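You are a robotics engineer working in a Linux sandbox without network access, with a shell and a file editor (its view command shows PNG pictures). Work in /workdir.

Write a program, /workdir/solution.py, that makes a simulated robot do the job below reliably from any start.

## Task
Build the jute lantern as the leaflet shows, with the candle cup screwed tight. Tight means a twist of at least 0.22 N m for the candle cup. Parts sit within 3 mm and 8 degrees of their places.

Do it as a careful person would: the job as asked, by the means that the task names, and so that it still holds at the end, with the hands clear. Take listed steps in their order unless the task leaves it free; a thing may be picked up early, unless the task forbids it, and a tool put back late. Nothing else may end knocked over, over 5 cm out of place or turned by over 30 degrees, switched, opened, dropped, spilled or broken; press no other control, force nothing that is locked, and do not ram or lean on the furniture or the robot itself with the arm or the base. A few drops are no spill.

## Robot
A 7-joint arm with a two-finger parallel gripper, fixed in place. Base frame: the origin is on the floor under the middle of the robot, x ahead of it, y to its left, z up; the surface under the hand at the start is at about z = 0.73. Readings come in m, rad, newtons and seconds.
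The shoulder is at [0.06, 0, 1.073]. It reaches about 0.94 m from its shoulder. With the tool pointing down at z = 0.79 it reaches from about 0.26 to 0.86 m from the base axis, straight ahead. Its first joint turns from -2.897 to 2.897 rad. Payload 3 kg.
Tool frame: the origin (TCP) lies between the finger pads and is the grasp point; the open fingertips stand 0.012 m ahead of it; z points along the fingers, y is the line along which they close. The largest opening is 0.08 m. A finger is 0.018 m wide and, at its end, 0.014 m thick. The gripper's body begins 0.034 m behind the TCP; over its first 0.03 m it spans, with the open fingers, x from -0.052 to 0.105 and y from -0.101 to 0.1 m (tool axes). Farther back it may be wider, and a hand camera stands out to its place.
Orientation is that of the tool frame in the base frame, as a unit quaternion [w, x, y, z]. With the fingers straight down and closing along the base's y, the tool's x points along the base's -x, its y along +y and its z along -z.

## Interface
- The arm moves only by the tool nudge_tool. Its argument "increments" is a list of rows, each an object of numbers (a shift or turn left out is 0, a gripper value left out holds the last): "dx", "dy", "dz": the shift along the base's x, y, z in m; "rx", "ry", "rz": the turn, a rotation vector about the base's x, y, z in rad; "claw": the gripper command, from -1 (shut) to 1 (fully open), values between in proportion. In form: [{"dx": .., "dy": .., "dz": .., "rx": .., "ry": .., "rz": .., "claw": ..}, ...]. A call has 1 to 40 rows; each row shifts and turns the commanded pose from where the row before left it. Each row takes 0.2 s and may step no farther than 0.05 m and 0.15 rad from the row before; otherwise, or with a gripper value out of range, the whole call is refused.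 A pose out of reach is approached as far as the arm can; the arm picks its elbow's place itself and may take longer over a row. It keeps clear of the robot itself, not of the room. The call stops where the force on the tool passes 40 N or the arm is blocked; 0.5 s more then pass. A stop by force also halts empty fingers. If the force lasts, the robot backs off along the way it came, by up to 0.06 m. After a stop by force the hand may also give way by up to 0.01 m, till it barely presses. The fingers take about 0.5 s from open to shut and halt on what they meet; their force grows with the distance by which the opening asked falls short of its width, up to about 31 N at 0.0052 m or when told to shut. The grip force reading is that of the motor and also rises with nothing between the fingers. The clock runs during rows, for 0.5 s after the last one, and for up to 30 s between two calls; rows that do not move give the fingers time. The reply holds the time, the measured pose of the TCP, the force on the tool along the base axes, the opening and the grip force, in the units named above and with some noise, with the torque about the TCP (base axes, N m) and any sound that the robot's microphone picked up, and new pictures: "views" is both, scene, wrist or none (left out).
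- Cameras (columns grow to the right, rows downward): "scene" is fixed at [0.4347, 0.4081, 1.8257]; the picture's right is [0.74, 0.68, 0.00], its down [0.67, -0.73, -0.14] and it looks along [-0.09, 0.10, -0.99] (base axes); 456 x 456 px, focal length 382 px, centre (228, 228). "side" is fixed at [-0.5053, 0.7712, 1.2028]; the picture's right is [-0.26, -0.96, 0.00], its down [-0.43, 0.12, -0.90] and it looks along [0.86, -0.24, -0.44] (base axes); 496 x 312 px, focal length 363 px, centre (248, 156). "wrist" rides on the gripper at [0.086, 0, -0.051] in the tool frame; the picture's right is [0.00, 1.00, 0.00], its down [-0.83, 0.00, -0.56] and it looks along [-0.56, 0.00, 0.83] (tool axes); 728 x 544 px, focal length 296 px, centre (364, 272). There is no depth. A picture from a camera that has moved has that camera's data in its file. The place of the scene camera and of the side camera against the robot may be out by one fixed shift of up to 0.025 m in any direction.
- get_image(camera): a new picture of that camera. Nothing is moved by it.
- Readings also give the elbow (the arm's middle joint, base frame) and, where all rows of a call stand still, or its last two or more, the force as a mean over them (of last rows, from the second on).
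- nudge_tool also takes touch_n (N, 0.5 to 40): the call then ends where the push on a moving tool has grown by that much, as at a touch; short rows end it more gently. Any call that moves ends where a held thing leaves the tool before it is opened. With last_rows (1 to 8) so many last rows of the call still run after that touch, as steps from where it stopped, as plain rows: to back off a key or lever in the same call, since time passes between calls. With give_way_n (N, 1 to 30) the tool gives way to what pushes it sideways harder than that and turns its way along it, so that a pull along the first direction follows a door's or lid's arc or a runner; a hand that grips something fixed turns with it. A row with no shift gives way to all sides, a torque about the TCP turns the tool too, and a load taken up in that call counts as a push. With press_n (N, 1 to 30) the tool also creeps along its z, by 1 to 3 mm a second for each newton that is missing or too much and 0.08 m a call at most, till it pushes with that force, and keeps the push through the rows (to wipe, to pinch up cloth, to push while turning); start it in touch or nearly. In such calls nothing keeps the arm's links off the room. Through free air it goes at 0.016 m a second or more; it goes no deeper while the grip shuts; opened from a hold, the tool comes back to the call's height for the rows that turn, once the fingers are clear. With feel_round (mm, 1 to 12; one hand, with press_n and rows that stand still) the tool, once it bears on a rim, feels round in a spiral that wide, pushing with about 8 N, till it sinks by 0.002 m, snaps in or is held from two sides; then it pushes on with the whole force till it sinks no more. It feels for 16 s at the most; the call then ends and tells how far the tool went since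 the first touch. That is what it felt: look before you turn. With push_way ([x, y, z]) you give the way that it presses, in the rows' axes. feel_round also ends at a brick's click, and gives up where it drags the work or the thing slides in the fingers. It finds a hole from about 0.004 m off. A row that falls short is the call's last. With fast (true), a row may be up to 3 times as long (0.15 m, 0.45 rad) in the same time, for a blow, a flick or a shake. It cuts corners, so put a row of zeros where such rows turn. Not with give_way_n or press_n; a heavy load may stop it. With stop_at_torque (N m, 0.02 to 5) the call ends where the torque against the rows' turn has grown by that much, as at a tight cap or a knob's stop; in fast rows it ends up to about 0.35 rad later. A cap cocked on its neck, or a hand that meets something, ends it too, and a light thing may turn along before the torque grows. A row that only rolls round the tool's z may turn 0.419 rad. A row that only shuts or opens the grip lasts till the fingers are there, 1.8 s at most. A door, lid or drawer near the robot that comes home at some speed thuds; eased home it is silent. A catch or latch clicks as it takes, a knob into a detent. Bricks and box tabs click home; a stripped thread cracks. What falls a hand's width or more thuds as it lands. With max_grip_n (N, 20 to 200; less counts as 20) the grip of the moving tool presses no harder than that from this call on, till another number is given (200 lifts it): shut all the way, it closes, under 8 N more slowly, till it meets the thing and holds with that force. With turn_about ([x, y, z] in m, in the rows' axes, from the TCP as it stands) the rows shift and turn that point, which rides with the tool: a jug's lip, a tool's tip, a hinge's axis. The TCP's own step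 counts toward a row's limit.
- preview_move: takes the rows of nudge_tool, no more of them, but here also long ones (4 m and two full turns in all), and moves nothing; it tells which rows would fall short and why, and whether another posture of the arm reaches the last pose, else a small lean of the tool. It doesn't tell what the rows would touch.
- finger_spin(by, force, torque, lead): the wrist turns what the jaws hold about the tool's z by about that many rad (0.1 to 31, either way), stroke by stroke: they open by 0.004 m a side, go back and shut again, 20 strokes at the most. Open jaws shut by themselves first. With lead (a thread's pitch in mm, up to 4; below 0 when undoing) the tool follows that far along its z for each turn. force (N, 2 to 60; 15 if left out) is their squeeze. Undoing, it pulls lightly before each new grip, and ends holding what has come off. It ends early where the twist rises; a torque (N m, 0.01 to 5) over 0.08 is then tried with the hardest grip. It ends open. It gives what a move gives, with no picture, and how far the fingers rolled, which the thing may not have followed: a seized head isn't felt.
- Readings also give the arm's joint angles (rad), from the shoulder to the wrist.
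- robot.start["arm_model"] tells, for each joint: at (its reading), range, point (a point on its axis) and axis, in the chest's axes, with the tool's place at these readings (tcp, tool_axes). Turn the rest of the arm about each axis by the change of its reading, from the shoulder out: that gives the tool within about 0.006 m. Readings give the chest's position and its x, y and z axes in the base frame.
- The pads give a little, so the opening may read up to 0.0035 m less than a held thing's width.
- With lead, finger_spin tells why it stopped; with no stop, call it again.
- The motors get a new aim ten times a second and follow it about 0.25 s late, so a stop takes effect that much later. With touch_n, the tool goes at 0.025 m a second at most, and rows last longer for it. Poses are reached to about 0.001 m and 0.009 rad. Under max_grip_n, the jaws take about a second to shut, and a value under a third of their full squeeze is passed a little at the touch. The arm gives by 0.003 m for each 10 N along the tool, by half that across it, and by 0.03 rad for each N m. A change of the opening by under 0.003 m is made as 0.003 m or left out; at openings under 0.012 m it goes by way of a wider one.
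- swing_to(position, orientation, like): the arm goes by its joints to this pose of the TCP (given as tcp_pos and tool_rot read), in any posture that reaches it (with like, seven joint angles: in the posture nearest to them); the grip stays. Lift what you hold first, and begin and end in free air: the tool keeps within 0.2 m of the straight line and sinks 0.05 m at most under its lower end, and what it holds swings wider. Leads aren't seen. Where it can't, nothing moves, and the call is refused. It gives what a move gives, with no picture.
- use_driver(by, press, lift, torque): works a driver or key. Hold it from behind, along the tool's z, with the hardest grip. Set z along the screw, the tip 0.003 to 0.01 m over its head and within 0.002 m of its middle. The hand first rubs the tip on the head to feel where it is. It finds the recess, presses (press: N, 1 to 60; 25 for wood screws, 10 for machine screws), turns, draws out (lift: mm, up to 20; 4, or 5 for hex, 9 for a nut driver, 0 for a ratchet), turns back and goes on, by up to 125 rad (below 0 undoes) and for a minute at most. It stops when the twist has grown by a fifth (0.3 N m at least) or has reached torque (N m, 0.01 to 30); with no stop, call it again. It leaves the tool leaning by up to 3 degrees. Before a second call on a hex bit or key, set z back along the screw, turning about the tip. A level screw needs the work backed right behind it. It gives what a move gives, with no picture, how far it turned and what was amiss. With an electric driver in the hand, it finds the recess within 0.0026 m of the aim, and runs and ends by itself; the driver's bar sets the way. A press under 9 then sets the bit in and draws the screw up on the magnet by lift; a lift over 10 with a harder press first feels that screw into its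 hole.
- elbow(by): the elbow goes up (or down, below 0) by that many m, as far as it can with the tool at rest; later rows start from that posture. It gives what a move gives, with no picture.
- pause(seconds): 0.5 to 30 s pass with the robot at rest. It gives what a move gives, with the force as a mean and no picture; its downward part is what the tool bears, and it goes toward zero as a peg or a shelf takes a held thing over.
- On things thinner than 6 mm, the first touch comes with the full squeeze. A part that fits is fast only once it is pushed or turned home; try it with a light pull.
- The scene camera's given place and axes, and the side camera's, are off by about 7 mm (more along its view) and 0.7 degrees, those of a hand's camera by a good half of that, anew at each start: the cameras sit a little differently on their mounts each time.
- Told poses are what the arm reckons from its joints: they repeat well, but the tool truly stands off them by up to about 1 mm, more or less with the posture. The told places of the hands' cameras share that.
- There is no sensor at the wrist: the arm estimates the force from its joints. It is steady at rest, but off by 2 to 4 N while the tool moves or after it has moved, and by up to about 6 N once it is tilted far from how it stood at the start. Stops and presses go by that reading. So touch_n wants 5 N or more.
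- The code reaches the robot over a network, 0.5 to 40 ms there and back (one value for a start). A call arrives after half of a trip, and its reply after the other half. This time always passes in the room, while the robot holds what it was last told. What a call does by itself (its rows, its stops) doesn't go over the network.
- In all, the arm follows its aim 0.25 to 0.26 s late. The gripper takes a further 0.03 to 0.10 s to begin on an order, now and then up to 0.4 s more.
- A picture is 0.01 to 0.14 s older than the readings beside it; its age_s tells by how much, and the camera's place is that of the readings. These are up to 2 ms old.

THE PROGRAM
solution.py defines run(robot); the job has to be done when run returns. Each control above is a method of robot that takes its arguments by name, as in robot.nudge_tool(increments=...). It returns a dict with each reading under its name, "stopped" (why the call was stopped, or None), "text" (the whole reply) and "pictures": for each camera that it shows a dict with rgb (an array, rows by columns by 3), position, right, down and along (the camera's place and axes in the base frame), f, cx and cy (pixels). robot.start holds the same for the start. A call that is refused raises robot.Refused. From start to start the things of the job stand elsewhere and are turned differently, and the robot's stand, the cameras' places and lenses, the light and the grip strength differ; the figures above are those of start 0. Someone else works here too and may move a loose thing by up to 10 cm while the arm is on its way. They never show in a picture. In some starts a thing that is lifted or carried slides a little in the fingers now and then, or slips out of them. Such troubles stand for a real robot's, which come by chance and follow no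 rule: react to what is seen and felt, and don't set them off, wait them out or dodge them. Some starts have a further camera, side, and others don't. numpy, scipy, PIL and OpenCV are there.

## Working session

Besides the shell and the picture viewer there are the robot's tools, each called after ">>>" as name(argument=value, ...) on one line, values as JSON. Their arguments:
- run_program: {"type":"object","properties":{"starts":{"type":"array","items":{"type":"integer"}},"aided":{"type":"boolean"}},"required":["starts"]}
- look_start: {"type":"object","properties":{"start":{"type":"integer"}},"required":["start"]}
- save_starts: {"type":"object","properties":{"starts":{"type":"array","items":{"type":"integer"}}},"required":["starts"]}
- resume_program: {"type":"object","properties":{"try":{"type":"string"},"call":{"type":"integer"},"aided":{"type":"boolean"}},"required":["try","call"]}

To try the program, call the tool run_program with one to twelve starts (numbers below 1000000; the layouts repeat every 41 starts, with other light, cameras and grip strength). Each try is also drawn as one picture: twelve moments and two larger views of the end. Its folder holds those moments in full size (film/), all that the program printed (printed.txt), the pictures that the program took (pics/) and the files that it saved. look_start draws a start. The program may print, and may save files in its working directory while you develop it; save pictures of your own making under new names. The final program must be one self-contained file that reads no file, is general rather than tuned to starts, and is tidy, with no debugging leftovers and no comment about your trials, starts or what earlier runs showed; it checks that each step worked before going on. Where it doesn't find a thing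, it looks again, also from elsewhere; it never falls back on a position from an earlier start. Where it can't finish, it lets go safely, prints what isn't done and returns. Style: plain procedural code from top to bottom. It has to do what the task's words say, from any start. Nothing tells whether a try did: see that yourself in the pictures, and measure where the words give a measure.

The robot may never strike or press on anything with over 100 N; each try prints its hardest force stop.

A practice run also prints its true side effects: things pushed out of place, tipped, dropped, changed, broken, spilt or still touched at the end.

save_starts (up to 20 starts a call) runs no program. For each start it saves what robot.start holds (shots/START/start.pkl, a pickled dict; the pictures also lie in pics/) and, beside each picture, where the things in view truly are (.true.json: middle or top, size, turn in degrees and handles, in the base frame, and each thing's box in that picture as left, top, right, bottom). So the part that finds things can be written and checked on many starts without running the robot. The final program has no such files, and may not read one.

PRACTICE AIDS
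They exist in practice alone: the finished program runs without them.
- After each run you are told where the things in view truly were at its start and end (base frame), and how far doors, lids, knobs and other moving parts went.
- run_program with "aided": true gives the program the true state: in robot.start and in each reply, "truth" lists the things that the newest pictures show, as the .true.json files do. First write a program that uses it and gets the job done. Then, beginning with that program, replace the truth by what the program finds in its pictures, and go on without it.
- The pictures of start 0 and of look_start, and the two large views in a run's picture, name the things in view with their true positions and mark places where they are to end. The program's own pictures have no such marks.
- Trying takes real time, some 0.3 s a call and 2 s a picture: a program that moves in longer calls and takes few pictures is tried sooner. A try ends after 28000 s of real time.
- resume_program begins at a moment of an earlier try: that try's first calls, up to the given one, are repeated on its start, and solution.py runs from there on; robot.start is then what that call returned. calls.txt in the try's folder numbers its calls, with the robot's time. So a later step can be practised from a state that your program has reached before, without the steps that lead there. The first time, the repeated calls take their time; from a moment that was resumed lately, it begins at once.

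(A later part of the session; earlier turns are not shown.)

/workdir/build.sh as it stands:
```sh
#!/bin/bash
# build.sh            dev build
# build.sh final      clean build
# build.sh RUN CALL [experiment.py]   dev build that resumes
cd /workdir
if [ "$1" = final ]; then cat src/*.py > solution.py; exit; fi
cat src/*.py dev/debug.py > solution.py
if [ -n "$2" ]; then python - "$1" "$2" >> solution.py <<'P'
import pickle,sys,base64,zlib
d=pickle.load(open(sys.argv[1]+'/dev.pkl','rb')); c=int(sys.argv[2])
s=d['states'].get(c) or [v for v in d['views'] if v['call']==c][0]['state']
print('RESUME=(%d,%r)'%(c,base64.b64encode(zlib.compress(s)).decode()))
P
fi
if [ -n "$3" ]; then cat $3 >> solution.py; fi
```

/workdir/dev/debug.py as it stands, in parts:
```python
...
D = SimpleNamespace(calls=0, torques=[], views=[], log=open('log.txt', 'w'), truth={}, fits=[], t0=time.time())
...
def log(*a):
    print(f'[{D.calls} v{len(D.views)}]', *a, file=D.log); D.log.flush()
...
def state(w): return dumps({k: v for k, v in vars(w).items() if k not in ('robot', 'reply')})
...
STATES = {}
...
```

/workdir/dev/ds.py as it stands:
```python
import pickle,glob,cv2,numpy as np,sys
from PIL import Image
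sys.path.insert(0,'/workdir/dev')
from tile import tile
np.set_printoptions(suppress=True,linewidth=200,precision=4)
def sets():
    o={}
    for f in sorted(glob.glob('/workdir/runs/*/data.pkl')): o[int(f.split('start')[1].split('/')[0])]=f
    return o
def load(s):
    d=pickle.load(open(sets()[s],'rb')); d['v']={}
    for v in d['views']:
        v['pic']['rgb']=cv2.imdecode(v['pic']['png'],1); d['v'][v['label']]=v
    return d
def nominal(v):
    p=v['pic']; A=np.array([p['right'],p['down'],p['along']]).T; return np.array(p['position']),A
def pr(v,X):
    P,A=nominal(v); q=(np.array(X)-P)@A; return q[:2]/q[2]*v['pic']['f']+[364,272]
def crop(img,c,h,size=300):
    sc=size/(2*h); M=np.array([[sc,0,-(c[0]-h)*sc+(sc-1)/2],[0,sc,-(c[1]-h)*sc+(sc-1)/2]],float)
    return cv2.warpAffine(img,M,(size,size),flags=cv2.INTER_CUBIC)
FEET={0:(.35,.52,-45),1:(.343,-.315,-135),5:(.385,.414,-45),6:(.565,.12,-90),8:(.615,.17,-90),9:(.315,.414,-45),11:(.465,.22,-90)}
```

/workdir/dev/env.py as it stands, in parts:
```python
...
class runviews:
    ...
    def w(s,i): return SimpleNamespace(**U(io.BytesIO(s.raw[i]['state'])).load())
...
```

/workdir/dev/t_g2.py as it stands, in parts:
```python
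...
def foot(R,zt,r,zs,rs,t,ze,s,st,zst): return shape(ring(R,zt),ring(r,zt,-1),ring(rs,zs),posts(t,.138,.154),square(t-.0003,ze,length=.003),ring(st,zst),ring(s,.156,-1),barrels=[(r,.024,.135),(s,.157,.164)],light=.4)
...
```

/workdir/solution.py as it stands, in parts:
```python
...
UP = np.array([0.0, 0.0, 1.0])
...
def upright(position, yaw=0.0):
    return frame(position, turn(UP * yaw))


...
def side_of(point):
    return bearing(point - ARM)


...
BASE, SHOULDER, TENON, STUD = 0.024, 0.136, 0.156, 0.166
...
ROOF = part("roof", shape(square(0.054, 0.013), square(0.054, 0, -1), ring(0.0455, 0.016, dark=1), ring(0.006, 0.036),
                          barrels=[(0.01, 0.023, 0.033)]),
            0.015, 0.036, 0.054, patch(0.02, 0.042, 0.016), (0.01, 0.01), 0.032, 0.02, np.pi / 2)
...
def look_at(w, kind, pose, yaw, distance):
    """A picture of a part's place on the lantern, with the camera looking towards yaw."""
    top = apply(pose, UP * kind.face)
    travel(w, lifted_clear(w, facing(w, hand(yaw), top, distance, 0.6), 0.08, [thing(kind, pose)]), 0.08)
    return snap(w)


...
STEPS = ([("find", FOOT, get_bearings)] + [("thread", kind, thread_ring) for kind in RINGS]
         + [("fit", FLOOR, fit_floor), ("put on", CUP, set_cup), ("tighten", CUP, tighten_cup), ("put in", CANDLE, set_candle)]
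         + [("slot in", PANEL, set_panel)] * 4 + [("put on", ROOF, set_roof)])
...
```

```bash
cd /workdir && cat dev/t_end.py; ls runs/065_start128 runs/062_start100; python dev/t_end.py 062; cat dev/debug.py
```

```text
import sys; sys.path.insert(0,'dev')
from env import *
for r in sorted(os.listdir('runs')):
    if r[:3] not in sys.argv[1:] or not os.path.exists(f'runs/{r}/dev.pkl'): continue
    V=runviews(r); d=V.raw[-1]; T=d['truth']
    fl=None
    for q in V.raw[:0:-1]:
        f=[t for t in q['truth'] if 'floor' in t['name']]
        if f: fl=f[0]; break
    if not fl: continue
    c=np.array(fl['centre']); R=turn(UP*np.radians(fl['yaw']))
    print(r,d['by'],[(mm((np.array(t['centre'])-c)@R),t['tilt']) for t in T if 'panel' in t['name'] or 'roof' in t['name']])
runs/062_start100:
calls.txt
film.png
log.txt
printed.txt
solution.py

runs/065_start128:
calls.txt
film
film.png
pics
printed.txt
solution.py


# ================================================================ development hooks
import pickle, base64, time, zlib, traceback
np.set_printoptions(suppress=True, linewidth=200, precision=4)
D = SimpleNamespace(calls=0, torques=[], views=[], log=open('log.txt', 'w'), truth={}, fits=[], t0=time.time())
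KINDS = {k.name: k for k in (FOOT, BROWN, RED, YELLOW, WHITE, DISC, FLOOR, CUP, CANDLE, PANEL, ROOF, PEG, FALLEN, LAID)}
def mm(v): return np.round(np.array(v) * 1000, 1).tolist()
def log(*a):
    print(f'[{D.calls} v{len(D.views)}]', *a, file=D.log); D.log.flush()
class P(pickle.Pickler):
    def persistent_id(s, o):
        if isinstance(o, SimpleNamespace) and hasattr(o, 'paint') and KINDS.get(o.name) is o: return o.name
class U(pickle.Unpickler):
    def persistent_load(s, n): return KINDS[n]
def dumps(o):
    import io; b = io.BytesIO(); P(b).dump(o); return b.getvalue()
def loads(b):
    import io; return U(io.BytesIO(b)).load()
def state(w): return dumps({k: v for k, v in vars(w).items() if k not in ('robot', 'reply')})
class Counting:
    def __init__(s, r): s.r = r; s.start = r.start; s.Refused = r.Refused
    def __getattr__(s, n):
        f = getattr(s.r, n)
        def g(**k):
            D.calls += 1; r = f(**k)
            if 'ft_torque' in r: D.torques.append(r['ft_torque'][2])
            if r.get('heard'): log('HEARD', r['heard'])
            if n != 'nudge_tool' and 'tcp_pos' in r: log(n, k if n != 'swing_to' else '', r['stopped'], r['tcp_pos'], r.get('fingers rolled'), np.round(r['joint angles'], 2))
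            elif r['stopped'] and 'stop_at_torque' not in k: log('  stop', r['stopped'][:60] if 'changed by' not in r['stopped'] else '', r['tcp_pos'], r['force'], r['grip_width'])
            if r.get('truth') and r.get('pictures'): D.truth = r['truth']['things'] if isinstance(r['truth'], dict) else r['truth']
            return r
        return g
_snap = snap
def snap(w):
    v = _snap(w)
    D.views.append(dict(jpg=cv2.imencode('.png', v.rgb.astype(np.uint8))[1], tool=v.tool, camera=v.camera, f=v.f, centre=v.centre,
                        free=cv2.imencode('.png', v.free)[1], width=w.width, by=traceback.extract_stack()[-2].name, state=state(w), truth=D.truth, call=D.calls))
    return v
_fit = fit
def fit(*a, **k):
    r = _fit(*a, **k); D.fits.append(r); return r
_like = likeness
def likeness(*a):
    D.like = _like(*a); return D.like
def near(name, p):
    T = [t for t in D.truth if name.split()[-1] in t['name']]
    if not T: return None
    t = min(T, key=lambda t: np.linalg.norm(np.array(t['centre']) - p))
    return t
def err(kind, pose):
    c = apply(pose, UP * kind.height / 2); t = near(kind.name, c)
    if not t: return ''
    return 'err %s yaw %.1f' % (mm(c - t['centre']), np.degrees(wrap(yaw_of(pose[:3, :3]) - np.radians(t['yaw']), kind.period or 1e-9)))
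def hook(name, after=None, before=None):
    f = globals()[name]
    def g(w, *a, **k):
        b = before(w, *a) if before else None
        try: r = f(w, *a, **k)
        except Trouble as e:
            log('TROUBLE in', name, e, 'last fit', round(D.fits[-1][1], 2) if D.fits else ''); raise
        if after and after(w, r, b, *a): log(name, after(w, r, b, *a))
        return r
    globals()[name] = g
E_ = lambda n=1: 'e=%.2f' % max(f[1] for f in D.fits[-n:])
hook('get_bearings', lambda w, r, b, k: f"{E_()} foot {mm(w.foot[:3,3])} mount {mm((np.linalg.inv(w.told_mount)@w.mount)[:3,3])} depth {np.degrees(bearing(w.depth)):.1f} leaflet {len(w.leaflet)}")
hook('survey', lambda w, r, b, k: '' if b == D.calls else ' '.join(f"{i.kind.name.split()[0] if 'drum' in i.kind.name else i.kind.name.split()[-1]}{np.round(i.pose[:2,3]*1000).astype(int).tolist()}".replace(' ','')+'%d'%(100*i.score) for i in w.loose), lambda w, k: D.calls)
hook('examine', lambda w, r, b, i: f"{i.kind.name} e={i.score:.2f} at {mm(i.pose[:3,3])} lean {np.degrees(np.linalg.norm(lean_of(i.pose[:3,2]))):.1f} {'SIDE ' * i.on_its_side}{err(i.kind,i.pose)} pitch {np.degrees(np.arccos(min(1,-r[0][2,2]))):.0f} open {r[1]:.3f} wrist {wrist_angle(w.tool):.1f} room {mm(clearance(i.pose@r[0],r[1],obstacles(w,i.pose[:3,3],but=i)))}")
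hook('take', lambda w, r, b, k: f"{E_()} bias {mm(w.held.bias[:3,3])} width {mm(w.width)} f {w.reply['finger_force']} inhand {mm(w.held.pose[:3,3])} j {np.round(w.reply['joint angles'],1)}")
def _cg(w, r, b, v):
    best = max(D.fits[b[1]:], key=lambda e: e[1]); s = np.linalg.inv(v.tool) @ best[0] @ w.held.bias; k = w.held.kind
    return f"e={best[1]:.2f} n={len(D.fits)-b[1]} slide {mm(apply(s,UP*k.face)-apply(b[0],UP*k.face))} twist {np.degrees(turn_of(s[:3,:3]@b[0][:3,:3].T)).round(1)} {err(k,v.tool@w.held.pose)}"
hook('check_grip', _cg, lambda w, v: (w.held.pose.copy(), len(D.fits)))
hook('locate', lambda w, r, b, v: '' if D.views[-1]['by'] == 'wring_cup' and D.views[-2]['by'] == 'wring_cup' else f"{E_(5 if len(w.built) > 7 else 1)} top {mm(apply(w.foot,UP*TENON))} moved {mm(apply(w.foot,UP*TENON)-apply(b,UP*TENON))} yaw {np.degrees(yaw_of(w.foot[:3,:3])):.1f} lean {np.degrees(lean_of(w.foot[:3,2])[:2]).round(2)}", lambda w, v: w.foot.copy())
hook('measure_tenon', lambda w, r, b: f"yaw {np.degrees(yaw_of(w.foot[:3,:3])):.1f} true {(near('foot',w.foot[:3,3]) or {}).get('yaw')}")
hook('insert', lambda w, r, b, g, *a: f"calls {D.calls-b} off {mm(w.tool[:3,3]-g[:3,3])} F {w.reply['force']}", lambda w, *a: D.calls)
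hook('is_seated', lambda w, r, b, k, s, *a: f"{r} {k.name} views {len(D.views)-b} like {D.like:.2f} {E_()} off {mm(apply(D.fits[-1][0],UP*k.face)-apply(w.foot@s,UP*k.face))} {err(k,w.foot@s)} t={w.reply['t']:.0f} real={time.time()-D.t0:.0f}", lambda w, *a: len(D.views))
hook('wring_cup', lambda w, r, b, s: f"{r} turned {np.degrees(b[0]-yaw_of(w.foot[:3,:3])):.1f} T {np.round(D.torques[b[1]:][-12:-1],2).tolist()} {[(t['name'][-4:],t['yaw']) for t in D.truth if t['name'][-4:] in (' cup','loor','foot')]} j {np.round(w.reply['joint angles'],1)}", lambda w, s: (s, len(D.torques)))
hook('find_lantern_again', lambda w, r, b: f'{mm(w.foot[:3,3])}')
hook('set_down', lambda w, r, b, *a: f"{mm(r[:3,3])} F {w.reply['force']} j {np.round(w.reply['joint angles'],1)}")
hook('rummage', lambda w, r, b, v, k, *a: f"{k.name} " + ' '.join('%.2f@%s lean %.0f' % (i.score, mm(i.pose[:3,3]), np.degrees(np.linalg.norm(lean_of(i.pose[:3,2])))) for i in sorted(r, key=lambda i: -i.score)[:1]) + ' .')
STATES = {}
def _step(f):
    def g(w, kind):
        STATES[D.calls] = state(w); log('=====', w.found + len(w.built) + w.tight, kind.name); return f(w, kind)
    return g
STEPS = [(v, k, _step(globals()[f.__name__])) for v, k, f in STEPS]
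_run = run
def run(robot):
    robot = Counting(robot)
    try:
        if 'RESUME' in globals():
            D.calls = RESUME[0]; w = SimpleNamespace(**loads(zlib.decompress(base64.b64decode(RESUME[1]))), robot=robot); w.found = True; w.tight = getattr(w, 'tight', getattr(w, 'done', 0) > 10); [setattr(i, 'on_its_side', False) for i in w.loose + w.taken]; take_reply(w, robot.start); w.taken = getattr(w, 'taken', []); w.spun = getattr(w, 'spun', 0.0)
            globals().get('experiment', build)(w)
        else: _run(robot)
    except Exception: print(traceback.format_exc()[-100:]); log(traceback.format_exc()[-100:] if 'Trouble' in traceback.format_exc()[-150:] else traceback.format_exc()[-900:])
    finally: pickle.dump(dict(views=D.views, states=STATES), open('dev.pkl', 'wb'))
hook('grip', lambda w, r, b, o: f"to {mm(o)} width {mm(r)} f {w.reply['finger_force']} F {w.reply['force']}" if o < 0.002 and (r > 0.06 or r < 0.002) else '')
hook('stuck_on_lantern', lambda w, r, b, *a: f'{len(r)} .')
hook('follow', lambda w, r, b, p, *a: f"SHORT {mm(w.tool[:3,3]-p[-1][:3,3])} at {mm(w.tool[:3,3])} j {np.round(w.reply['joint angles'],2)} " if not w.reply['stopped'] and (r or np.linalg.norm(w.tool[:3,3]-p[-1][:3,3]) > 0.004) else '')
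hook('check_panels', lambda w, r, b: f'views {len(D.views) - b} {[round(f[1], 2) for f in D.fits[-4:]]}', lambda w: len(D.views))
```

View /workdir/runs/065_start128/film.png

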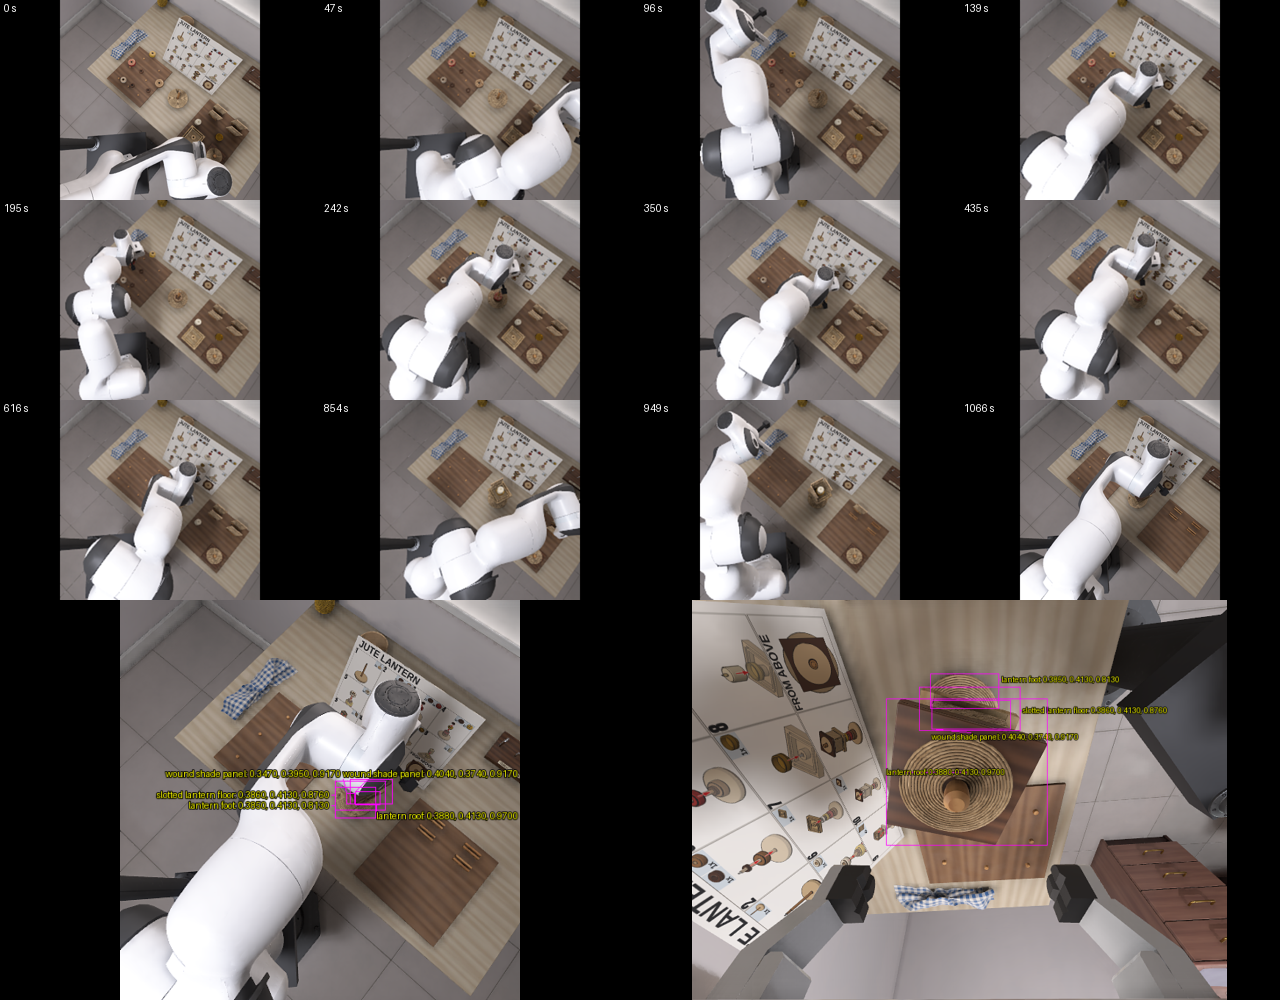

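```bash
cd /workdir && for f in runs/0*/log.txt; do if grep -q "is_seated True roof" $f; then echo "== $f"; awk '/===== 16 roof/{p=1} p' $f | grep -E "examine|take|check_grip|locate|insert|is_seated.*roof" | cut -c1-170; fi; done | tail -100
```

```text
[643 v181] insert calls 2 off [0.4, -0.4, 2.5] F [-0.6, -1.9, 5.6]
[647 v182] is_seated True roof views 1 like 1.00 e=0.58 off [-0.7, -0.4, -0.9] err [0.1, 0.9, 0.7] yaw -0.1 t=1158 real=2113
== runs/056_start51/log.txt
[498 v138] examine roof e=0.45 at [386.9, -114.5, 739.0] lean 0.0 err [-1.1, 0.5, 1.0] yaw 0.6 pitch 0 open 0.036 wrist 0.0 room 20.0
[504 v139] take e=0.45 bias [-0.3, 0.4, -0.2] width 19.0 f 36.0 inhand [0.4, 0.4, 32.5] j [-0.4  0.1  0.   2.9 -0.   0.1 -0.8]
[510 v141] check_grip e=0.54 n=1 slide [-1.0, -0.4, 0.4] twist [-0.1  0.2 -0.1] err [-0.5, -0.6, 0.7] yaw 0.5
[510 v141] locate e=0.40 top [513.5, 217.5, 885.4] moved [-1.6, -1.3, -0.3] yaw -22.2 lean [ 0.08 -0.06]
[514 v141] insert calls 2 off [0.1, 0.3, 2.6] F [0.7, -0.9, -0.4]
[518 v142] is_seated True roof views 1 like 0.99 e=0.54 off [0.1, 1.3, -0.3] err [-0.6, -1.6, 0.9] yaw 0.8 t=891 real=1521
== runs/056_start55/log.txt
[496 v136] examine roof e=0.44 at [504.9, 43.0, 738.8] lean 0.0 err [-0.1, -0.0, 0.8] yaw -0.2 pitch 0 open 0.036 wrist -0.1 room 20.0
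[502 v137] take e=0.39 bias [0.2, -0.1, -0.5] width 18.9 f 44.0 inhand [-0.5, 0.1, 32.1] j [ 0.2  0.3 -0.1  2.6  0.1  0.3 -0.8]
[508 v139] check_grip e=0.55 n=1 slide [0.2, 0.0, -0.4] twist [ 0.1 -0.8 -0. ] err [-0.5, -0.6, 1.2] yaw -0.2
[508 v139] locate e=0.69 top [349.9, 378.2, 887.1] moved [0.2, -0.2, 0.4] yaw 30.1 lean [-0.17  0.01]
[512 v139] insert calls 2 off [0.2, 0.6, 1.8] F [-0.5, 0.9, 1.1]
[516 v140] is_seated True roof views 1 like 1.00 e=0.63 off [-0.1, 0.4, -0.7] err [-0.1, -0.5, 2.6] yaw 0.1 t=922 real=1543
== runs/056_start57/log.txt
[527 v148] examine roof e=0.52 at [419.8, -310.1, 737.9] lean 0.0 err [-0.2, 0.9, -0.1] yaw 0.9 pitch 0 open 0.036 wrist 0.0 room 20.0
[533 v149] take e=0.45 bias [0.2, 0.4, 0.4] width 18.9 f 24.1 inhand [0.2, 0.9, 31.9] j [-0.5  0.4 -0.2  2.5  0.2  0.3 -1. ]
[539 v151] check_grip e=0.55 n=1 slide [-0.1, -0.7, -0.5] twist [-1.4  0.3 -0.4] err [-0.5, 0.4, 0.3] yaw 0.1
[539 v151] locate e=0.60 top [565.0, 70.3, 885.3] moved [0.2, 0.3, 0.3] yaw 73.9 lean [ 0.01 -0.03]
[543 v151] insert calls 2 off [-0.4, 0.2, 2.7] F [-1.2, -0.6, 4.9]
[547 v152] is_seated True roof views 1 like 1.00 e=0.61 off [-0.6, 0.2, -0.9] err [-0.1, -0.7, 0.8] yaw -0.1 t=994 real=1754
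== runs/057_start56/log.txt
[898 v72] examine roof e=0.59 at [592.4, -310.3, 738.5] lean 0.0 err [-0.6, -0.3, 0.5] yaw -0.1 pitch 0 open 0.036 wrist -0.0 room 20.0
[904 v73] take e=0.50 bias [-0.2, 0.0, 0.1] width 18.7 f 24.4 inhand [-0.1, -0.1, 31.9] j [-0.3  0.6 -0.2  2.   0.2  0.6 -0.9]
[910 v75] check_grip e=0.57 n=1 slide [0.2, -0.0, -0.1] twist [-0.2 -0.2 -0.3] err [-0.1, -0.2, 0.5] yaw 0.8
[910 v75] locate e=0.70 top [615.4, 119.7, 885.9] moved [0.1, 0.2, -0.4] yaw 69.5 lean [-0.02  0.  ]
[914 v75] insert calls 2 off [0.3, -0.3, 2.6] F [1.4, 0.5, 1.6]
[918 v76] is_seated True roof views 1 like 1.00 e=0.67 off [0.3, -0.1, -0.3] err [-0.6, -0.3, 1.4] yaw 0.5 t=1840 real=2558
== runs/058_start46/log.txt
[596 v33] examine roof e=0.54 at [563.9, 43.2, 738.4] lean 0.0 err [0.9, 0.2, 0.4] yaw -0.0 pitch 0 open 0.036 wrist 0.1 room 20.0
[602 v34] take e=0.47 bias [0.6, 0.2, -0.0] width 18.5 f 42.0 inhand [0.0, -0.1, 32.4] j [ 0.3  0.4 -0.2  2.4  0.2  0.4 -1.1]
[608 v36] check_grip e=0.60 n=1 slide [0.0, 0.1, -0.0] twist [-0.   0.3 -0.3] err [-0.4, 0.2, 0.6] yaw -0.5
[608 v36] locate e=0.61 top [386.3, 413.2, 885.6] moved [-0.3, -0.2, -0.1] yaw 25.8 lean [-0.02  0.03]
[612 v36] insert calls 2 off [0.1, 0.8, 2.9] F [-0.1, -1.4, 0.7]
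[616 v37] is_seated True roof views 1 like 1.00 e=0.65 off [0.2, 0.6, -0.2] err [0.4, -0.8, 1.1] yaw -0.2 t=1111 real=1875
== runs/061_start3/log.txt
[535 v126] examine roof e=0.49 at [511.8, 100.2, 737.7] lean 0.0 err [-0.2, 0.2, -0.3] yaw 0.1 pitch 0 open 0.036 wrist 0.0 room 20.0
[541 v127] take e=0.44 bias [0.4, 0.1, -0.6] width 19.1 f 34.1 inhand [0.2, -0.0, 32.4] j [ 0.4  0.3 -0.2  2.5  0.2  0.3 -1. ]
[547 v129] check_grip e=0.52 n=1 slide [-0.2, 0.0, 0.0] twist [-0.   0.   0.1] err [-0.2, 0.4, 0.1] yaw 0.2
[547 v129] locate e=0.46 top [349.2, 450.4, 884.8] moved [1.2, 0.8, -0.1] yaw 30.5 lean [0.17 0.04]
[551 v129] insert calls 2 off [0.4, 0.8, 1.6] F [-1.0, -0.6, 4.4]
[555 v130] is_seated True roof views 1 like 0.92 e=0.60 off [0.2, 0.6, -0.7] err [-0.7, -0.8, 1.3] yaw 0.5 t=1041 real=1019
== runs/061_start8/log.txt
[937 v223] examine roof e=0.60 at [550.8, -253.8, 738.1] lean 0.0 err [0.8, 0.2, 0.1] yaw 0.0 pitch 0 open 0.036 wrist 0.1 room 20.0
[943 v224] take e=0.57 bias [-0.0, 0.1, -0.1] width 19.1 f 36.3 inhand [0.3, 0.1, 32.0] j [-0.2  0.5 -0.2  2.2  0.2  0.5 -1.1]
[949 v226] check_grip e=0.60 n=1 slide [0.1, -0.1, -0.0] twist [-0.2  0.  -0.1] err [-0.2, 0.4, 0.5] yaw 0.3
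[949 v226] locate e=0.59 top [614.8, 170.1, 883.7] moved [-0.4, 0.2, 0.0] yaw -12.2 lean [ 0.02 -0.05]
[953 v226] insert calls 2 off [-0.1, 0.4, 2.3] F [1.8, 1.9, 3.4]
[957 v227] is_seated True roof views 1 like 1.00 e=0.67 off [-0.2, 0.1, 0.6] err [-0.2, 0.1, 0.2] yaw -0.2 t=2209 real=2503
== runs/062_start100/log.txt
[528 v143] examine roof e=0.54 at [573.1, 55.2, 738.2] lean 0.0 err [0.1, 0.2, 0.2] yaw 0.2 pitch 0 open 0.036 wrist -0.1 room 20.0
[534 v144] take e=0.49 bias [1.3, 0.1, -0.5] width 18.9 f 39.8 inhand [-1.2, 0.0, 31.9] j [ 0.7  0.5 -0.6  2.3  0.6  0.5 -1.1]
[540 v146] check_grip e=0.57 n=1 slide [-0.0, 0.1, -0.1] twist [-0.   0.3  0. ] err [-1.0, 0.8, -0.4] yaw 0.4
[540 v146] locate e=0.65 top [385.2, 412.9, 886.0] moved [0.1, -0.1, 0.4] yaw 22.9 lean [ 0.12 -0.08]
[544 v146] insert calls 2 off [0.2, 0.5, 2.3] F [0.6, -2.6, 2.3]
[548 v147] is_seated True roof views 1 like 1.00 e=0.67 off [0.7, -0.4, -0.2] err [-1.0, 0.7, 1.5] yaw -0.1 t=948 real=2342
== runs/062_start101/log.txt
[568 v164] examine roof e=0.48 at [320.8, -284.1, 737.5] lean 0.0 err [-1.2, -0.1, -0.5] yaw -0.7 pitch 0 open 0.036 wrist 0.0 room 20.0
[574 v165] take e=0.37 bias [-0.1, -0.2, 0.1] width 18.9 f 25.0 inhand [0.1, -0.5, 31.8] j [-0.3  0.2 -0.4  2.7  0.5  0.2 -1.2]
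[580 v167] check_grip e=0.55 n=1 slide [-0.3, 0.3, -0.6] twist [ 0.8  0.5 -0.6] err [-0.2, -1.1, -0.4] yaw 0.2
[580 v167] locate e=0.60 top [464.3, 69.3, 885.1] moved [-0.0, -0.1, -0.3] yaw 70.2 lean [-0.04 -0.08]
[584 v167] insert calls 2 off [0.5, -0.4, 2.5] F [-0.5, -1.5, 2.5]
[588 v168] is_seated True roof views 1 like 0.99 e=0.66 off [0.8, 0.1, -0.6] err [-0.8, -0.6, 0.6] yaw 0.2 t=1002 real=2234
== runs/062_start82/log.txt
[501 v139] examine roof e=0.54 at [549.9, 112.6, 737.5] lean 3.8 err [0.0, 0.4, 0.4] yaw 0.3 pitch 0 open 0.036 wrist 0.0 room 20.0
[507 v140] take e=0.54 bias [0.3, 0.1, -0.0] width 18.8 f 34.1 inhand [0.5, 0.1, 31.8] j [ 0.1  0.4  0.1  2.4  0.1  0.4 -0.9]
[513 v142] check_grip e=0.65 n=1 slide [0.1, 0.0, -0.1] twist [-0.1  0.4  0. ] err [-0.5, 0.0, -0.1] yaw 0.2
[513 v142] locate e=0.73 top [349.0, 518.8, 885.7] moved [-0.9, -0.5, 0.1] yaw 28.4 lean [-0.12  0.  ]
[517 v142] insert calls 2 off [1.4, 0.7, 2.8] F [-0.2, 0.2, 3.5]
[521 v143] is_seated True roof views 1 like 1.00 e=0.67 off [1.0, 0.8, -0.2] err [-2.0, -1.0, 1.2] yaw 0.4 t=906 real=2072
== runs/062_start88/log.txt
[517 v140] examine roof e=0.60 at [518.8, -282.5, 738.1] lean 0.0 err [-0.2, -0.5, 0.1] yaw -0.9 pitch 0 open 0.036 wrist 0.1 room 20.0
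[523 v141] take e=0.54 bias [0.3, -0.0, -0.4] width 19.2 f 26.4 inhand [0.4, -0.3, 31.6] j [-0.4  0.5 -0.1  2.2  0.1  0.4 -1. ]
[529 v143] check_grip e=0.58 n=1 slide [0.1, -0.2, -0.2] twist [-0.4 -0.  -0.2] err [-0.0, -0.9, 0.4] yaw 0.3
[529 v143] locate e=0.66 top [564.5, 119.1, 885.7] moved [0.0, 0.0, -0.3] yaw 72.3 lean [-0.12  0.23]
[533 v143] insert calls 2 off [0.0, 0.4, 2.6] F [-1.3, 1.8, 3.2]
[537 v144] is_seated True roof views 1 like 1.00 e=0.59 off [-0.0, 0.8, -0.3] err [-0.2, -0.7, 1.2] yaw 0.3 t=919 real=2008
== runs/062_start90/log.txt
[635 v164] examine roof e=0.55 at [554.6, -254.3, 738.2] lean 0.0 err [-0.4, -0.3, 0.2] yaw -0.5 pitch 0 open 0.036 wrist 0.1 room 20.0
[641 v165] take e=0.52 bias [0.1, -0.2, -0.4] width 19.0 f 42.4 inhand [0.2, 0.5, 31.7] j [-0.1  0.5 -0.3  2.2  0.3  0.5 -1.1]
[647 v167] check_grip e=0.64 n=1 slide [0.1, -0.0, -0.2] twist [-0.   0.4 -0. ] err [-0.3, 0.5, -0.2] yaw 0.4
[647 v167] locate e=0.66 top [615.4, 170.4, 885.6] moved [-0.6, -0.2, 0.6] yaw 70.1 lean [ 0.15 -0.01]
[651 v167] insert calls 2 off [0.2, -0.4, 2.4] F [1.9, 1.5, 2.2]
[655 v168] is_seated True roof views 1 like 1.00 e=0.69 off [-0.0, -0.2, -0.3] err [-0.6, 0.2, 1.1] yaw 0.1 t=1204 real=2500
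== runs/062_start93/log.txt
[595 v167] examine roof e=0.47 at [332.0, -192.3, 739.1] lean 0.0 err [-1.0, -0.3, 1.1] yaw -0.3 pitch 0 open 0.036 wrist -0.1 room 20.0
[601 v168] take e=0.50 bias [0.5, 0.2, 0.1] width 18.9 f 31.6 inhand [0.2, 0.4, 31.7] j [-0.8  0.1  0.1  2.9 -0.1  0.1 -0.7]
[607 v170] check_grip e=0.55 n=1 slide [0.2, 0.3, -0.2] twist [ 0.3 -0.  -0.1] err [-0.8, -1.8, 2.0] yaw 0.1
[607 v170] locate e=0.39 top [466.4, 216.8, 886.1] moved [1.0, -1.5, -0.5] yaw -22.9 lean [-0.11  0.05]
[611 v170] insert calls 2 off [0.9, 0.3, 3.3] F [-1.1, 0.6, 1.2]
[615 v171] is_seated True roof views 1 like 1.00 e=0.61 off [1.2, 0.2, 0.4] err [-1.5, -1.1, 1.6] yaw 0.1 t=1132 real=2088
== runs/062_start97/log.txt
[540 v157] examine roof e=0.51 at [572.9, -314.3, 736.7] lean 0.0 err [-0.1, 0.7, -1.3] yaw 0.3 pitch 0 open 0.036 wrist 0.0 room 20.0
[546 v158] take e=0.42 bias [-0.0, -0.0, -0.2] width 18.9 f 21.5 inhand [-0.1, 0.0, 31.4] j [-0.5  0.6 -0.1  2.   0.1  0.5 -0.9]
[552 v160] check_grip e=0.48 n=1 slide [0.3, -0.7, 0.3] twist [-1.1 -0.4 -0.6] err [0.1, 0.6, -1.2] yaw 0.2
[552 v160] locate e=0.63 top [614.3, 120.4, 883.8] moved [-0.6, 0.6, 0.0] yaw -15.1 lean [-0.04 -0.02]
[556 v160] insert calls 2 off [-0.3, -0.1, 3.0] F [-1.0, -0.4, 2.0]
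[560 v161] is_seated True roof views 1 like 1.00 e=0.56 off [-1.2, 0.1, -0.2] err [1.3, 1.5, -0.7] yaw 0.9 t=927 real=2128
```

```bash
cd /workdir && cat > dev/t_roof.py <<'E'
import re,glob,numpy as np,ast
for f in sorted(glob.glob('runs/0*/log.txt')):
    L=open(f).read().splitlines()
    r=[l for l in L if 'is_seated True roof' in l and 'err' in l]
    if not r: continue
    tops=[(float(re.search(r'e=([\d.]+)',l).group(1)),ast.literal_eval(re.search(r'top (\[.*?\])',l).group(1)),np.array(re.search(r'lean \[(.*?)\]',l).group(1).split(),float)) for l in L if '] locate' in l and 'lean' in l]
    if len(tops)<6: continue
    T=np.array([t[1] for t in tops]); ref=np.median(T[-8:-1],0)
    lean=np.radians(tops[-1][2]); est=T[-1,:2]+85*np.array([lean[1],-lean[0]])
    e=np.array(ast.literal_eval(re.search(r'err (\[.*?\])',r[-1]).group(1)))
    print(f[5:-8],'e',tops[-1][0],'est-ref',(est-ref[:2]).round(1),'true-est',-e[:2],'true-ref %.1f'%np.linalg.norm(est-e[:2]-ref[:2]),'last locs',np.linalg.norm(T[-7:,:2]-ref[:2],axis=1).round(1))
E
python dev/t_roof.py
```

```text
026_start2 e 0.48 est-ref [-0.4 -0. ] true-est [0.1 0.6] true-ref 0.6 last locs [0.1 0.1 0.  0.4 0.2 0.3 0.5]
027_start3 e 0.23 est-ref [0.2 0.7] true-est [-0.1 -1. ] true-ref 0.3 last locs [0.3 0.1 0.2 0.2 0.3 0.4 0.7]
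027_start5 e 0.27 est-ref [-0.6  0.5] true-est [ 1.2 -0.1] true-ref 0.7 last locs [0.2 0.2 0.1 0.1 0.  0.3 0.6]
030_start0 e 0.67 est-ref [-0.3  0.3] true-est [1.1 0.9] true-ref 1.4 last locs [0.1 0.1 0.3 0.2 0.3 0.1 0.1]
030_start10 e 0.64 est-ref [0.1 0.3] true-est [0.8 0.6] true-ref 1.3 last locs [0.1 0.2 0.  0.4 0.1 0.4 0.3]
030_start4 e 0.6 est-ref [-1.4  0.4] true-est [ 1.2 -1. ] true-ref 0.7 last locs [0.  0.1 0.1 0.2 0.1 0.2 1.3]
030_start6 e 0.54 est-ref [-1.  -2.2] true-est [ 0.8 -1.6] true-ref 3.8 last locs [0.5 0.2 1.5 1.7 0.5 0.2 2.3]
030_start8 e 0.59 est-ref [0.  0.1] true-est [-0.9 -1.7] true-ref 1.8 last locs [0.2 0.1 0.3 0.  0.2 0.4 0.1]
030_start9 e 0.65 est-ref [-0.4 -0.4] true-est [-0.2  0. ] true-ref 0.7 last locs [0.6 0.  0.1 0.5 0.3 0.3 0.4]
031_start11 e 0.69 est-ref [-0.1 -0.3] true-est [-0.5  0.6] true-ref 0.7 last locs [0.2 0.5 0.1 0.3 0.1 0.1 0.3]
031_start12 e 0.57 est-ref [0.6 0.4] true-est [1.2 0.6] true-ref 2.0 last locs [0.1 0.  0.1 0.2 0.1 0.5 0.7]
031_start13 e 0.62 est-ref [0.8 0.1] true-est [0.  0.4] true-ref 0.9 last locs [0.3 0.1 0.2 0.1 0.4 0.2 1. ]
031_start14 e 0.62 est-ref [-0. -0.] true-est [-0.2 -0.3] true-ref 0.4 last locs [0.5 0.1 0.  0.1 0.3 0.1 0.1]
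031_start15 e 0.74 est-ref [ 0.1 -0.1] true-est [1.2 0.2] true-ref 1.3 last locs [0.2 0.1 0.5 0.2 0.3 0.3 0.3]
031_start16 e 0.54 est-ref [ 0.4 -0.1] true-est [1.2 0.3] true-ref 1.6 last locs [0.2 0.1 0.5 0.1 0.5 0.3 0.3]
031_start17 e 0.6 est-ref [0.1 0.2] true-est [0.9 0.7] true-ref 1.3 last locs [0.  0.1 0.  0.2 0.2 0.2 0.1]
031_start18 e 0.74 est-ref [0.1 0.5] true-est [ 0.3 -1.2] true-ref 0.9 last locs [0.1 0.  0.1 0.1 0.3 0.5 0.3]
043_start41 e 0.72 est-ref [-0.3  0.4] true-est [-0.1  0.8] true-ref 1.3 last locs [0.1 0.2 0.2 0.2 0.4 0.2 0.3]
043_start47 e 0.78 est-ref [0.3 0. ] true-est [-0.   0.6] true-ref 0.7 last locs [0.2 0.2 0.1 0.1 0.1 0.4 0.2]
043_start54 e 0.55 est-ref [0.4 0.7] true-est [-0.6  0. ] true-ref 0.7 last locs [0.1 0.2 0.2 0.  0.4 0.2 0.9]
043_start58 e 0.5 est-ref [ 0.2 -0. ] true-est [0.1 1.7] true-ref 1.7 last locs [0.1 0.  0.1 0.2 0.  0.2 0.2]
054_start42 e 0.59 est-ref [0.8 0.1] true-est [0.5 0.3] true-ref 1.3 last locs [0.3 0.  0.2 0.1 0.3 0.2 0.6]
054_start44 e 0.59 est-ref [-0.2 -0.1] true-est [0.5 2.4] true-ref 2.3 last locs [4.7 0.4 0.1 0.3 0.1 0.3 0.2]
054_start53 e 0.48 est-ref [0.2 0.2] true-est [ 0.1 -0.1] true-ref 0.3 last locs [0.9 0.2 0.2 0.2 0.  0.1 0.4]
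054_start58 e 0.46 est-ref [0.2 0.2] true-est [0.4 0.6] true-ref 1.0 last locs [1.4 0.3 0.1 0.1 0.1 0.3 0.1]
056_start43 e 0.41 est-ref [0.  0.1] true-est [0.4 0.1] true-ref 0.5 last locs [10.1  0.   0.4  0.2  0.2  0.1  0.3]
056_start45 e 0.56 est-ref [0.3 0.1] true-est [-0.  -0.5] true-ref 0.5 last locs [1.  0.3 0.1 0.1 0.1 0.1 0.4]
056_start46 e 0.64 est-ref [-0.1  0.2] true-est [-0.1 -0.7] true-ref 0.5 last locs [0.4 0.2 0.2 0.4 0.3 0.1 0.2]
056_start48 e 0.6 est-ref [-0.   0.1] true-est [-0.2  0. ] true-ref 0.3 last locs [0.2 0.3 0.  0.2 0.2 0.3 0.1]
056_start50 e 0.64 est-ref [-0.7 -0.2] true-est [-0.1 -0.9] true-ref 1.3 last locs [0.7 0.  0.  0.2 0.2 0.1 0.2]
056_start51 e 0.4 est-ref [-1.8 -1.7] true-est [0.6 1.6] true-ref 1.2 last locs [1.5 0.3 0.  0.1 0.4 0.3 2.3]
056_start55 e 0.69 est-ref [0.2 0.1] true-est [0.1 0.5] true-ref 0.6 last locs [0.1 0.3 0.2 0.  0.  0.  0.3]
056_start57 e 0.6 est-ref [0.2 0.1] true-est [0.1 0.7] true-ref 0.8 last locs [0.8 0.3 0.  0.6 0.3 0.1 0.2]
061_start3 e 0.46 est-ref [1. 0.] true-est [0.7 0.8] true-ref 1.9 last locs [0.1 0.2 0.9 0.3 0.9 0.6 0.9]
061_start8 e 0.59 est-ref [-0.6 -0.1] true-est [ 0.2 -0.1] true-ref 0.4 last locs [0.9 0.6 0.9 0.2 0.1 0.3 0.5]
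062_start100 e 0.65 est-ref [-0.1 -0.4] true-est [ 1.  -0.7] true-ref 1.4 last locs [1.  0.2 0.3 0.1 0.  0.1 0.2]
062_start101 e 0.6 est-ref [-0.   0.1] true-est [0.8 0.6] true-ref 1.0 last locs [1.4 0.1 0.  0.  0.1 0.2 0.1]
062_start82 e 0.73 est-ref [-0.7 -0.3] true-est [2. 1.] true-ref 1.5 last locs [0.1 0.2 0.1 0.4 0.1 0.2 0.9]
062_start88 e 0.66 est-ref [ 0.4 -0. ] true-est [0.2 0.7] true-ref 0.9 last locs [0.8 0.1 0.1 0.1 0.4 0.2 0.2]
062_start90 e 0.66 est-ref [-0.  -0.4] true-est [ 0.6 -0.2] true-ref 0.9 last locs [0.6 0.3 0.4 0.  0.1 0.6 0.2]
062_start93 e 0.39 est-ref [ 0.8 -1.2] true-est [1.5 1.1] true-ref 2.3 last locs [1.6 0.5 0.3 0.2 0.2 0.3 1.6]
062_start97 e 0.63 est-ref [-0.3  0.3] true-est [-1.3 -1.5] true-ref 2.0 last locs [0.5 0.4 0.3 0.  0.2 0.4 0.4]
```

```bash
cd /workdir && cat > dev/roofx.py <<'E'

def extra(w):
    pose, side = w.foot @ upright(UP * (SHOULDER + 0.0875)), side_of(w.foot[:3, 3])
    for t in (-0.8, 0.0, 0.8, 1.6, 2.4):
        look_at(w, ROOF, pose, side + t, 0.17)
_v, _k, _roof = STEPS[-1]
def roof_extra(w, kind):
    log('EXTRA before'); extra(w); _roof(w, kind); log('EXTRA after'); extra(w); STATES[D.calls] = state(w); log('END')
STEPS[-1] = (_v, _k, roof_extra)
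E
./build.sh "" "" dev/roofx.py && python -c "import ast;ast.parse(open('solution.py').read())"; cat dev/env.py; grep -n -B3 -A12 '"claw": -1' runs/065_start128/calls.txt | sed -n 1,5p | cut -c1-200
```

```text
import glob,sys
sys.path.insert(0,'/workdir/dev')
from ds import *
for _f in sorted(glob.glob('/workdir/src/*.py')): exec(compile(open(_f).read(),_f,'exec'))
NOM=frame([0.0861,0,-0.0525],np.array([[0,1,0],[-0.8269,0,-0.5624],[-0.5624,0,0.8269]]).T)
_u,_,_vt=np.linalg.svd(NOM[:3,:3]); NOM[:3,:3]=_u@_vt
def mk(v,mount=NOM): return make_view(SimpleNamespace(tool=v['tool'],width=v['width'],mount=mount,told_mount=NOM),v['pic'])
import os
MOUNTS=pickle.load(open('/workdir/dev/mounts.pkl','rb')) if os.path.exists('/workdir/dev/mounts.pkl') else {}
def kind(t):
    n=t['name']
    if 'drum' in n: return {58:'brown',52:'red',46:'yellow',40:'white'}[round(t['size'][0]*1000)] if round(t['size'][0]*1000) in(58,52,46,40) else 'drum?'
    for k in('disc','floor','cup','candle','panel','roof'):
        if k in n: return k
def partviews(kinds,starts=None):
    for s in starts or sorted(sets()):
        d=load(s)
        for k,t in enumerate(d['parts']):
            if kind(t) in kinds:
                V=[mk(d['v']['part%s%d'%(a,k)],MOUNTS[s]) for a in 'AB']
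                if np.linalg.norm(V[1].tool[:2,3]-t['centre'][:2])<.005: yield s,t,V

def overlay(view,form,pose,size=400,h=None,c=None,show=True):
    pts,px,n,dark=outline(view,form,pose)
    if not len(px): return np.zeros((size,size,3),np.uint8)
    if c is None: c=(px.min(0)+px.max(0))/2
    if h is None: h=(px.max(0)-px.min(0)).max()/2*1.15+6
    img=view.rgb.copy(); img[view.free==0]*=0.75
    im=crop(np.clip(img*min(2.0,150/max(40,crop(img,c,h,20).mean())),0,255).astype(np.uint8),c,h,size); sc=size/(2*h)
    off,cl=nearest_edges(view,form,px,n,dark,1)
    for p,o,k in zip(px,off,cl):
        q=(p-c+h)*sc+(sc-1)/2
        if show: cv2.circle(im,tuple((q*16).astype(int).tolist()),14,(0,255,0) if k>.3 and abs(o)<.7 else (255,0,0) if k>.3 else (0,100,255),-1,cv2.LINE_AA,4)
    return im

import io
KINDS = {k.name: k for k in (FOOT, BROWN, RED, YELLOW, WHITE, DISC, FLOOR, CUP, CANDLE, PANEL, ROOF, PEG, FALLEN, LAID)}
class U(pickle.Unpickler):
    def persistent_load(s, n): return KINDS[n]
class runviews:
    def __init__(s,r): s.raw=[None]+pickle.load(open('/workdir/runs/%s/dev.pkl'%r,'rb'))['views']
    def __len__(s): return len(s.raw)
    def by(s,*names): return [i for i,d in enumerate(s.raw) if d and d['by'] in names]
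    def w(s,i): return SimpleNamespace(**U(io.BytesIO(s.raw[i]['state'])).load())
    def __getitem__(s,i):
        d=s.raw[i]; v=SimpleNamespace(**d); v.rgb=cv2.imdecode(d['jpg'],1).astype(np.float32); v.free=cv2.imdecode(d['free'],0)
        v.w=s.w(i); v.camera=v.tool@v.w.mount; return v
def u8(a): return a.clip(0,255).astype(np.uint8)
def mm(v): return np.round(np.array(v) * 1000, 1).tolist()
```

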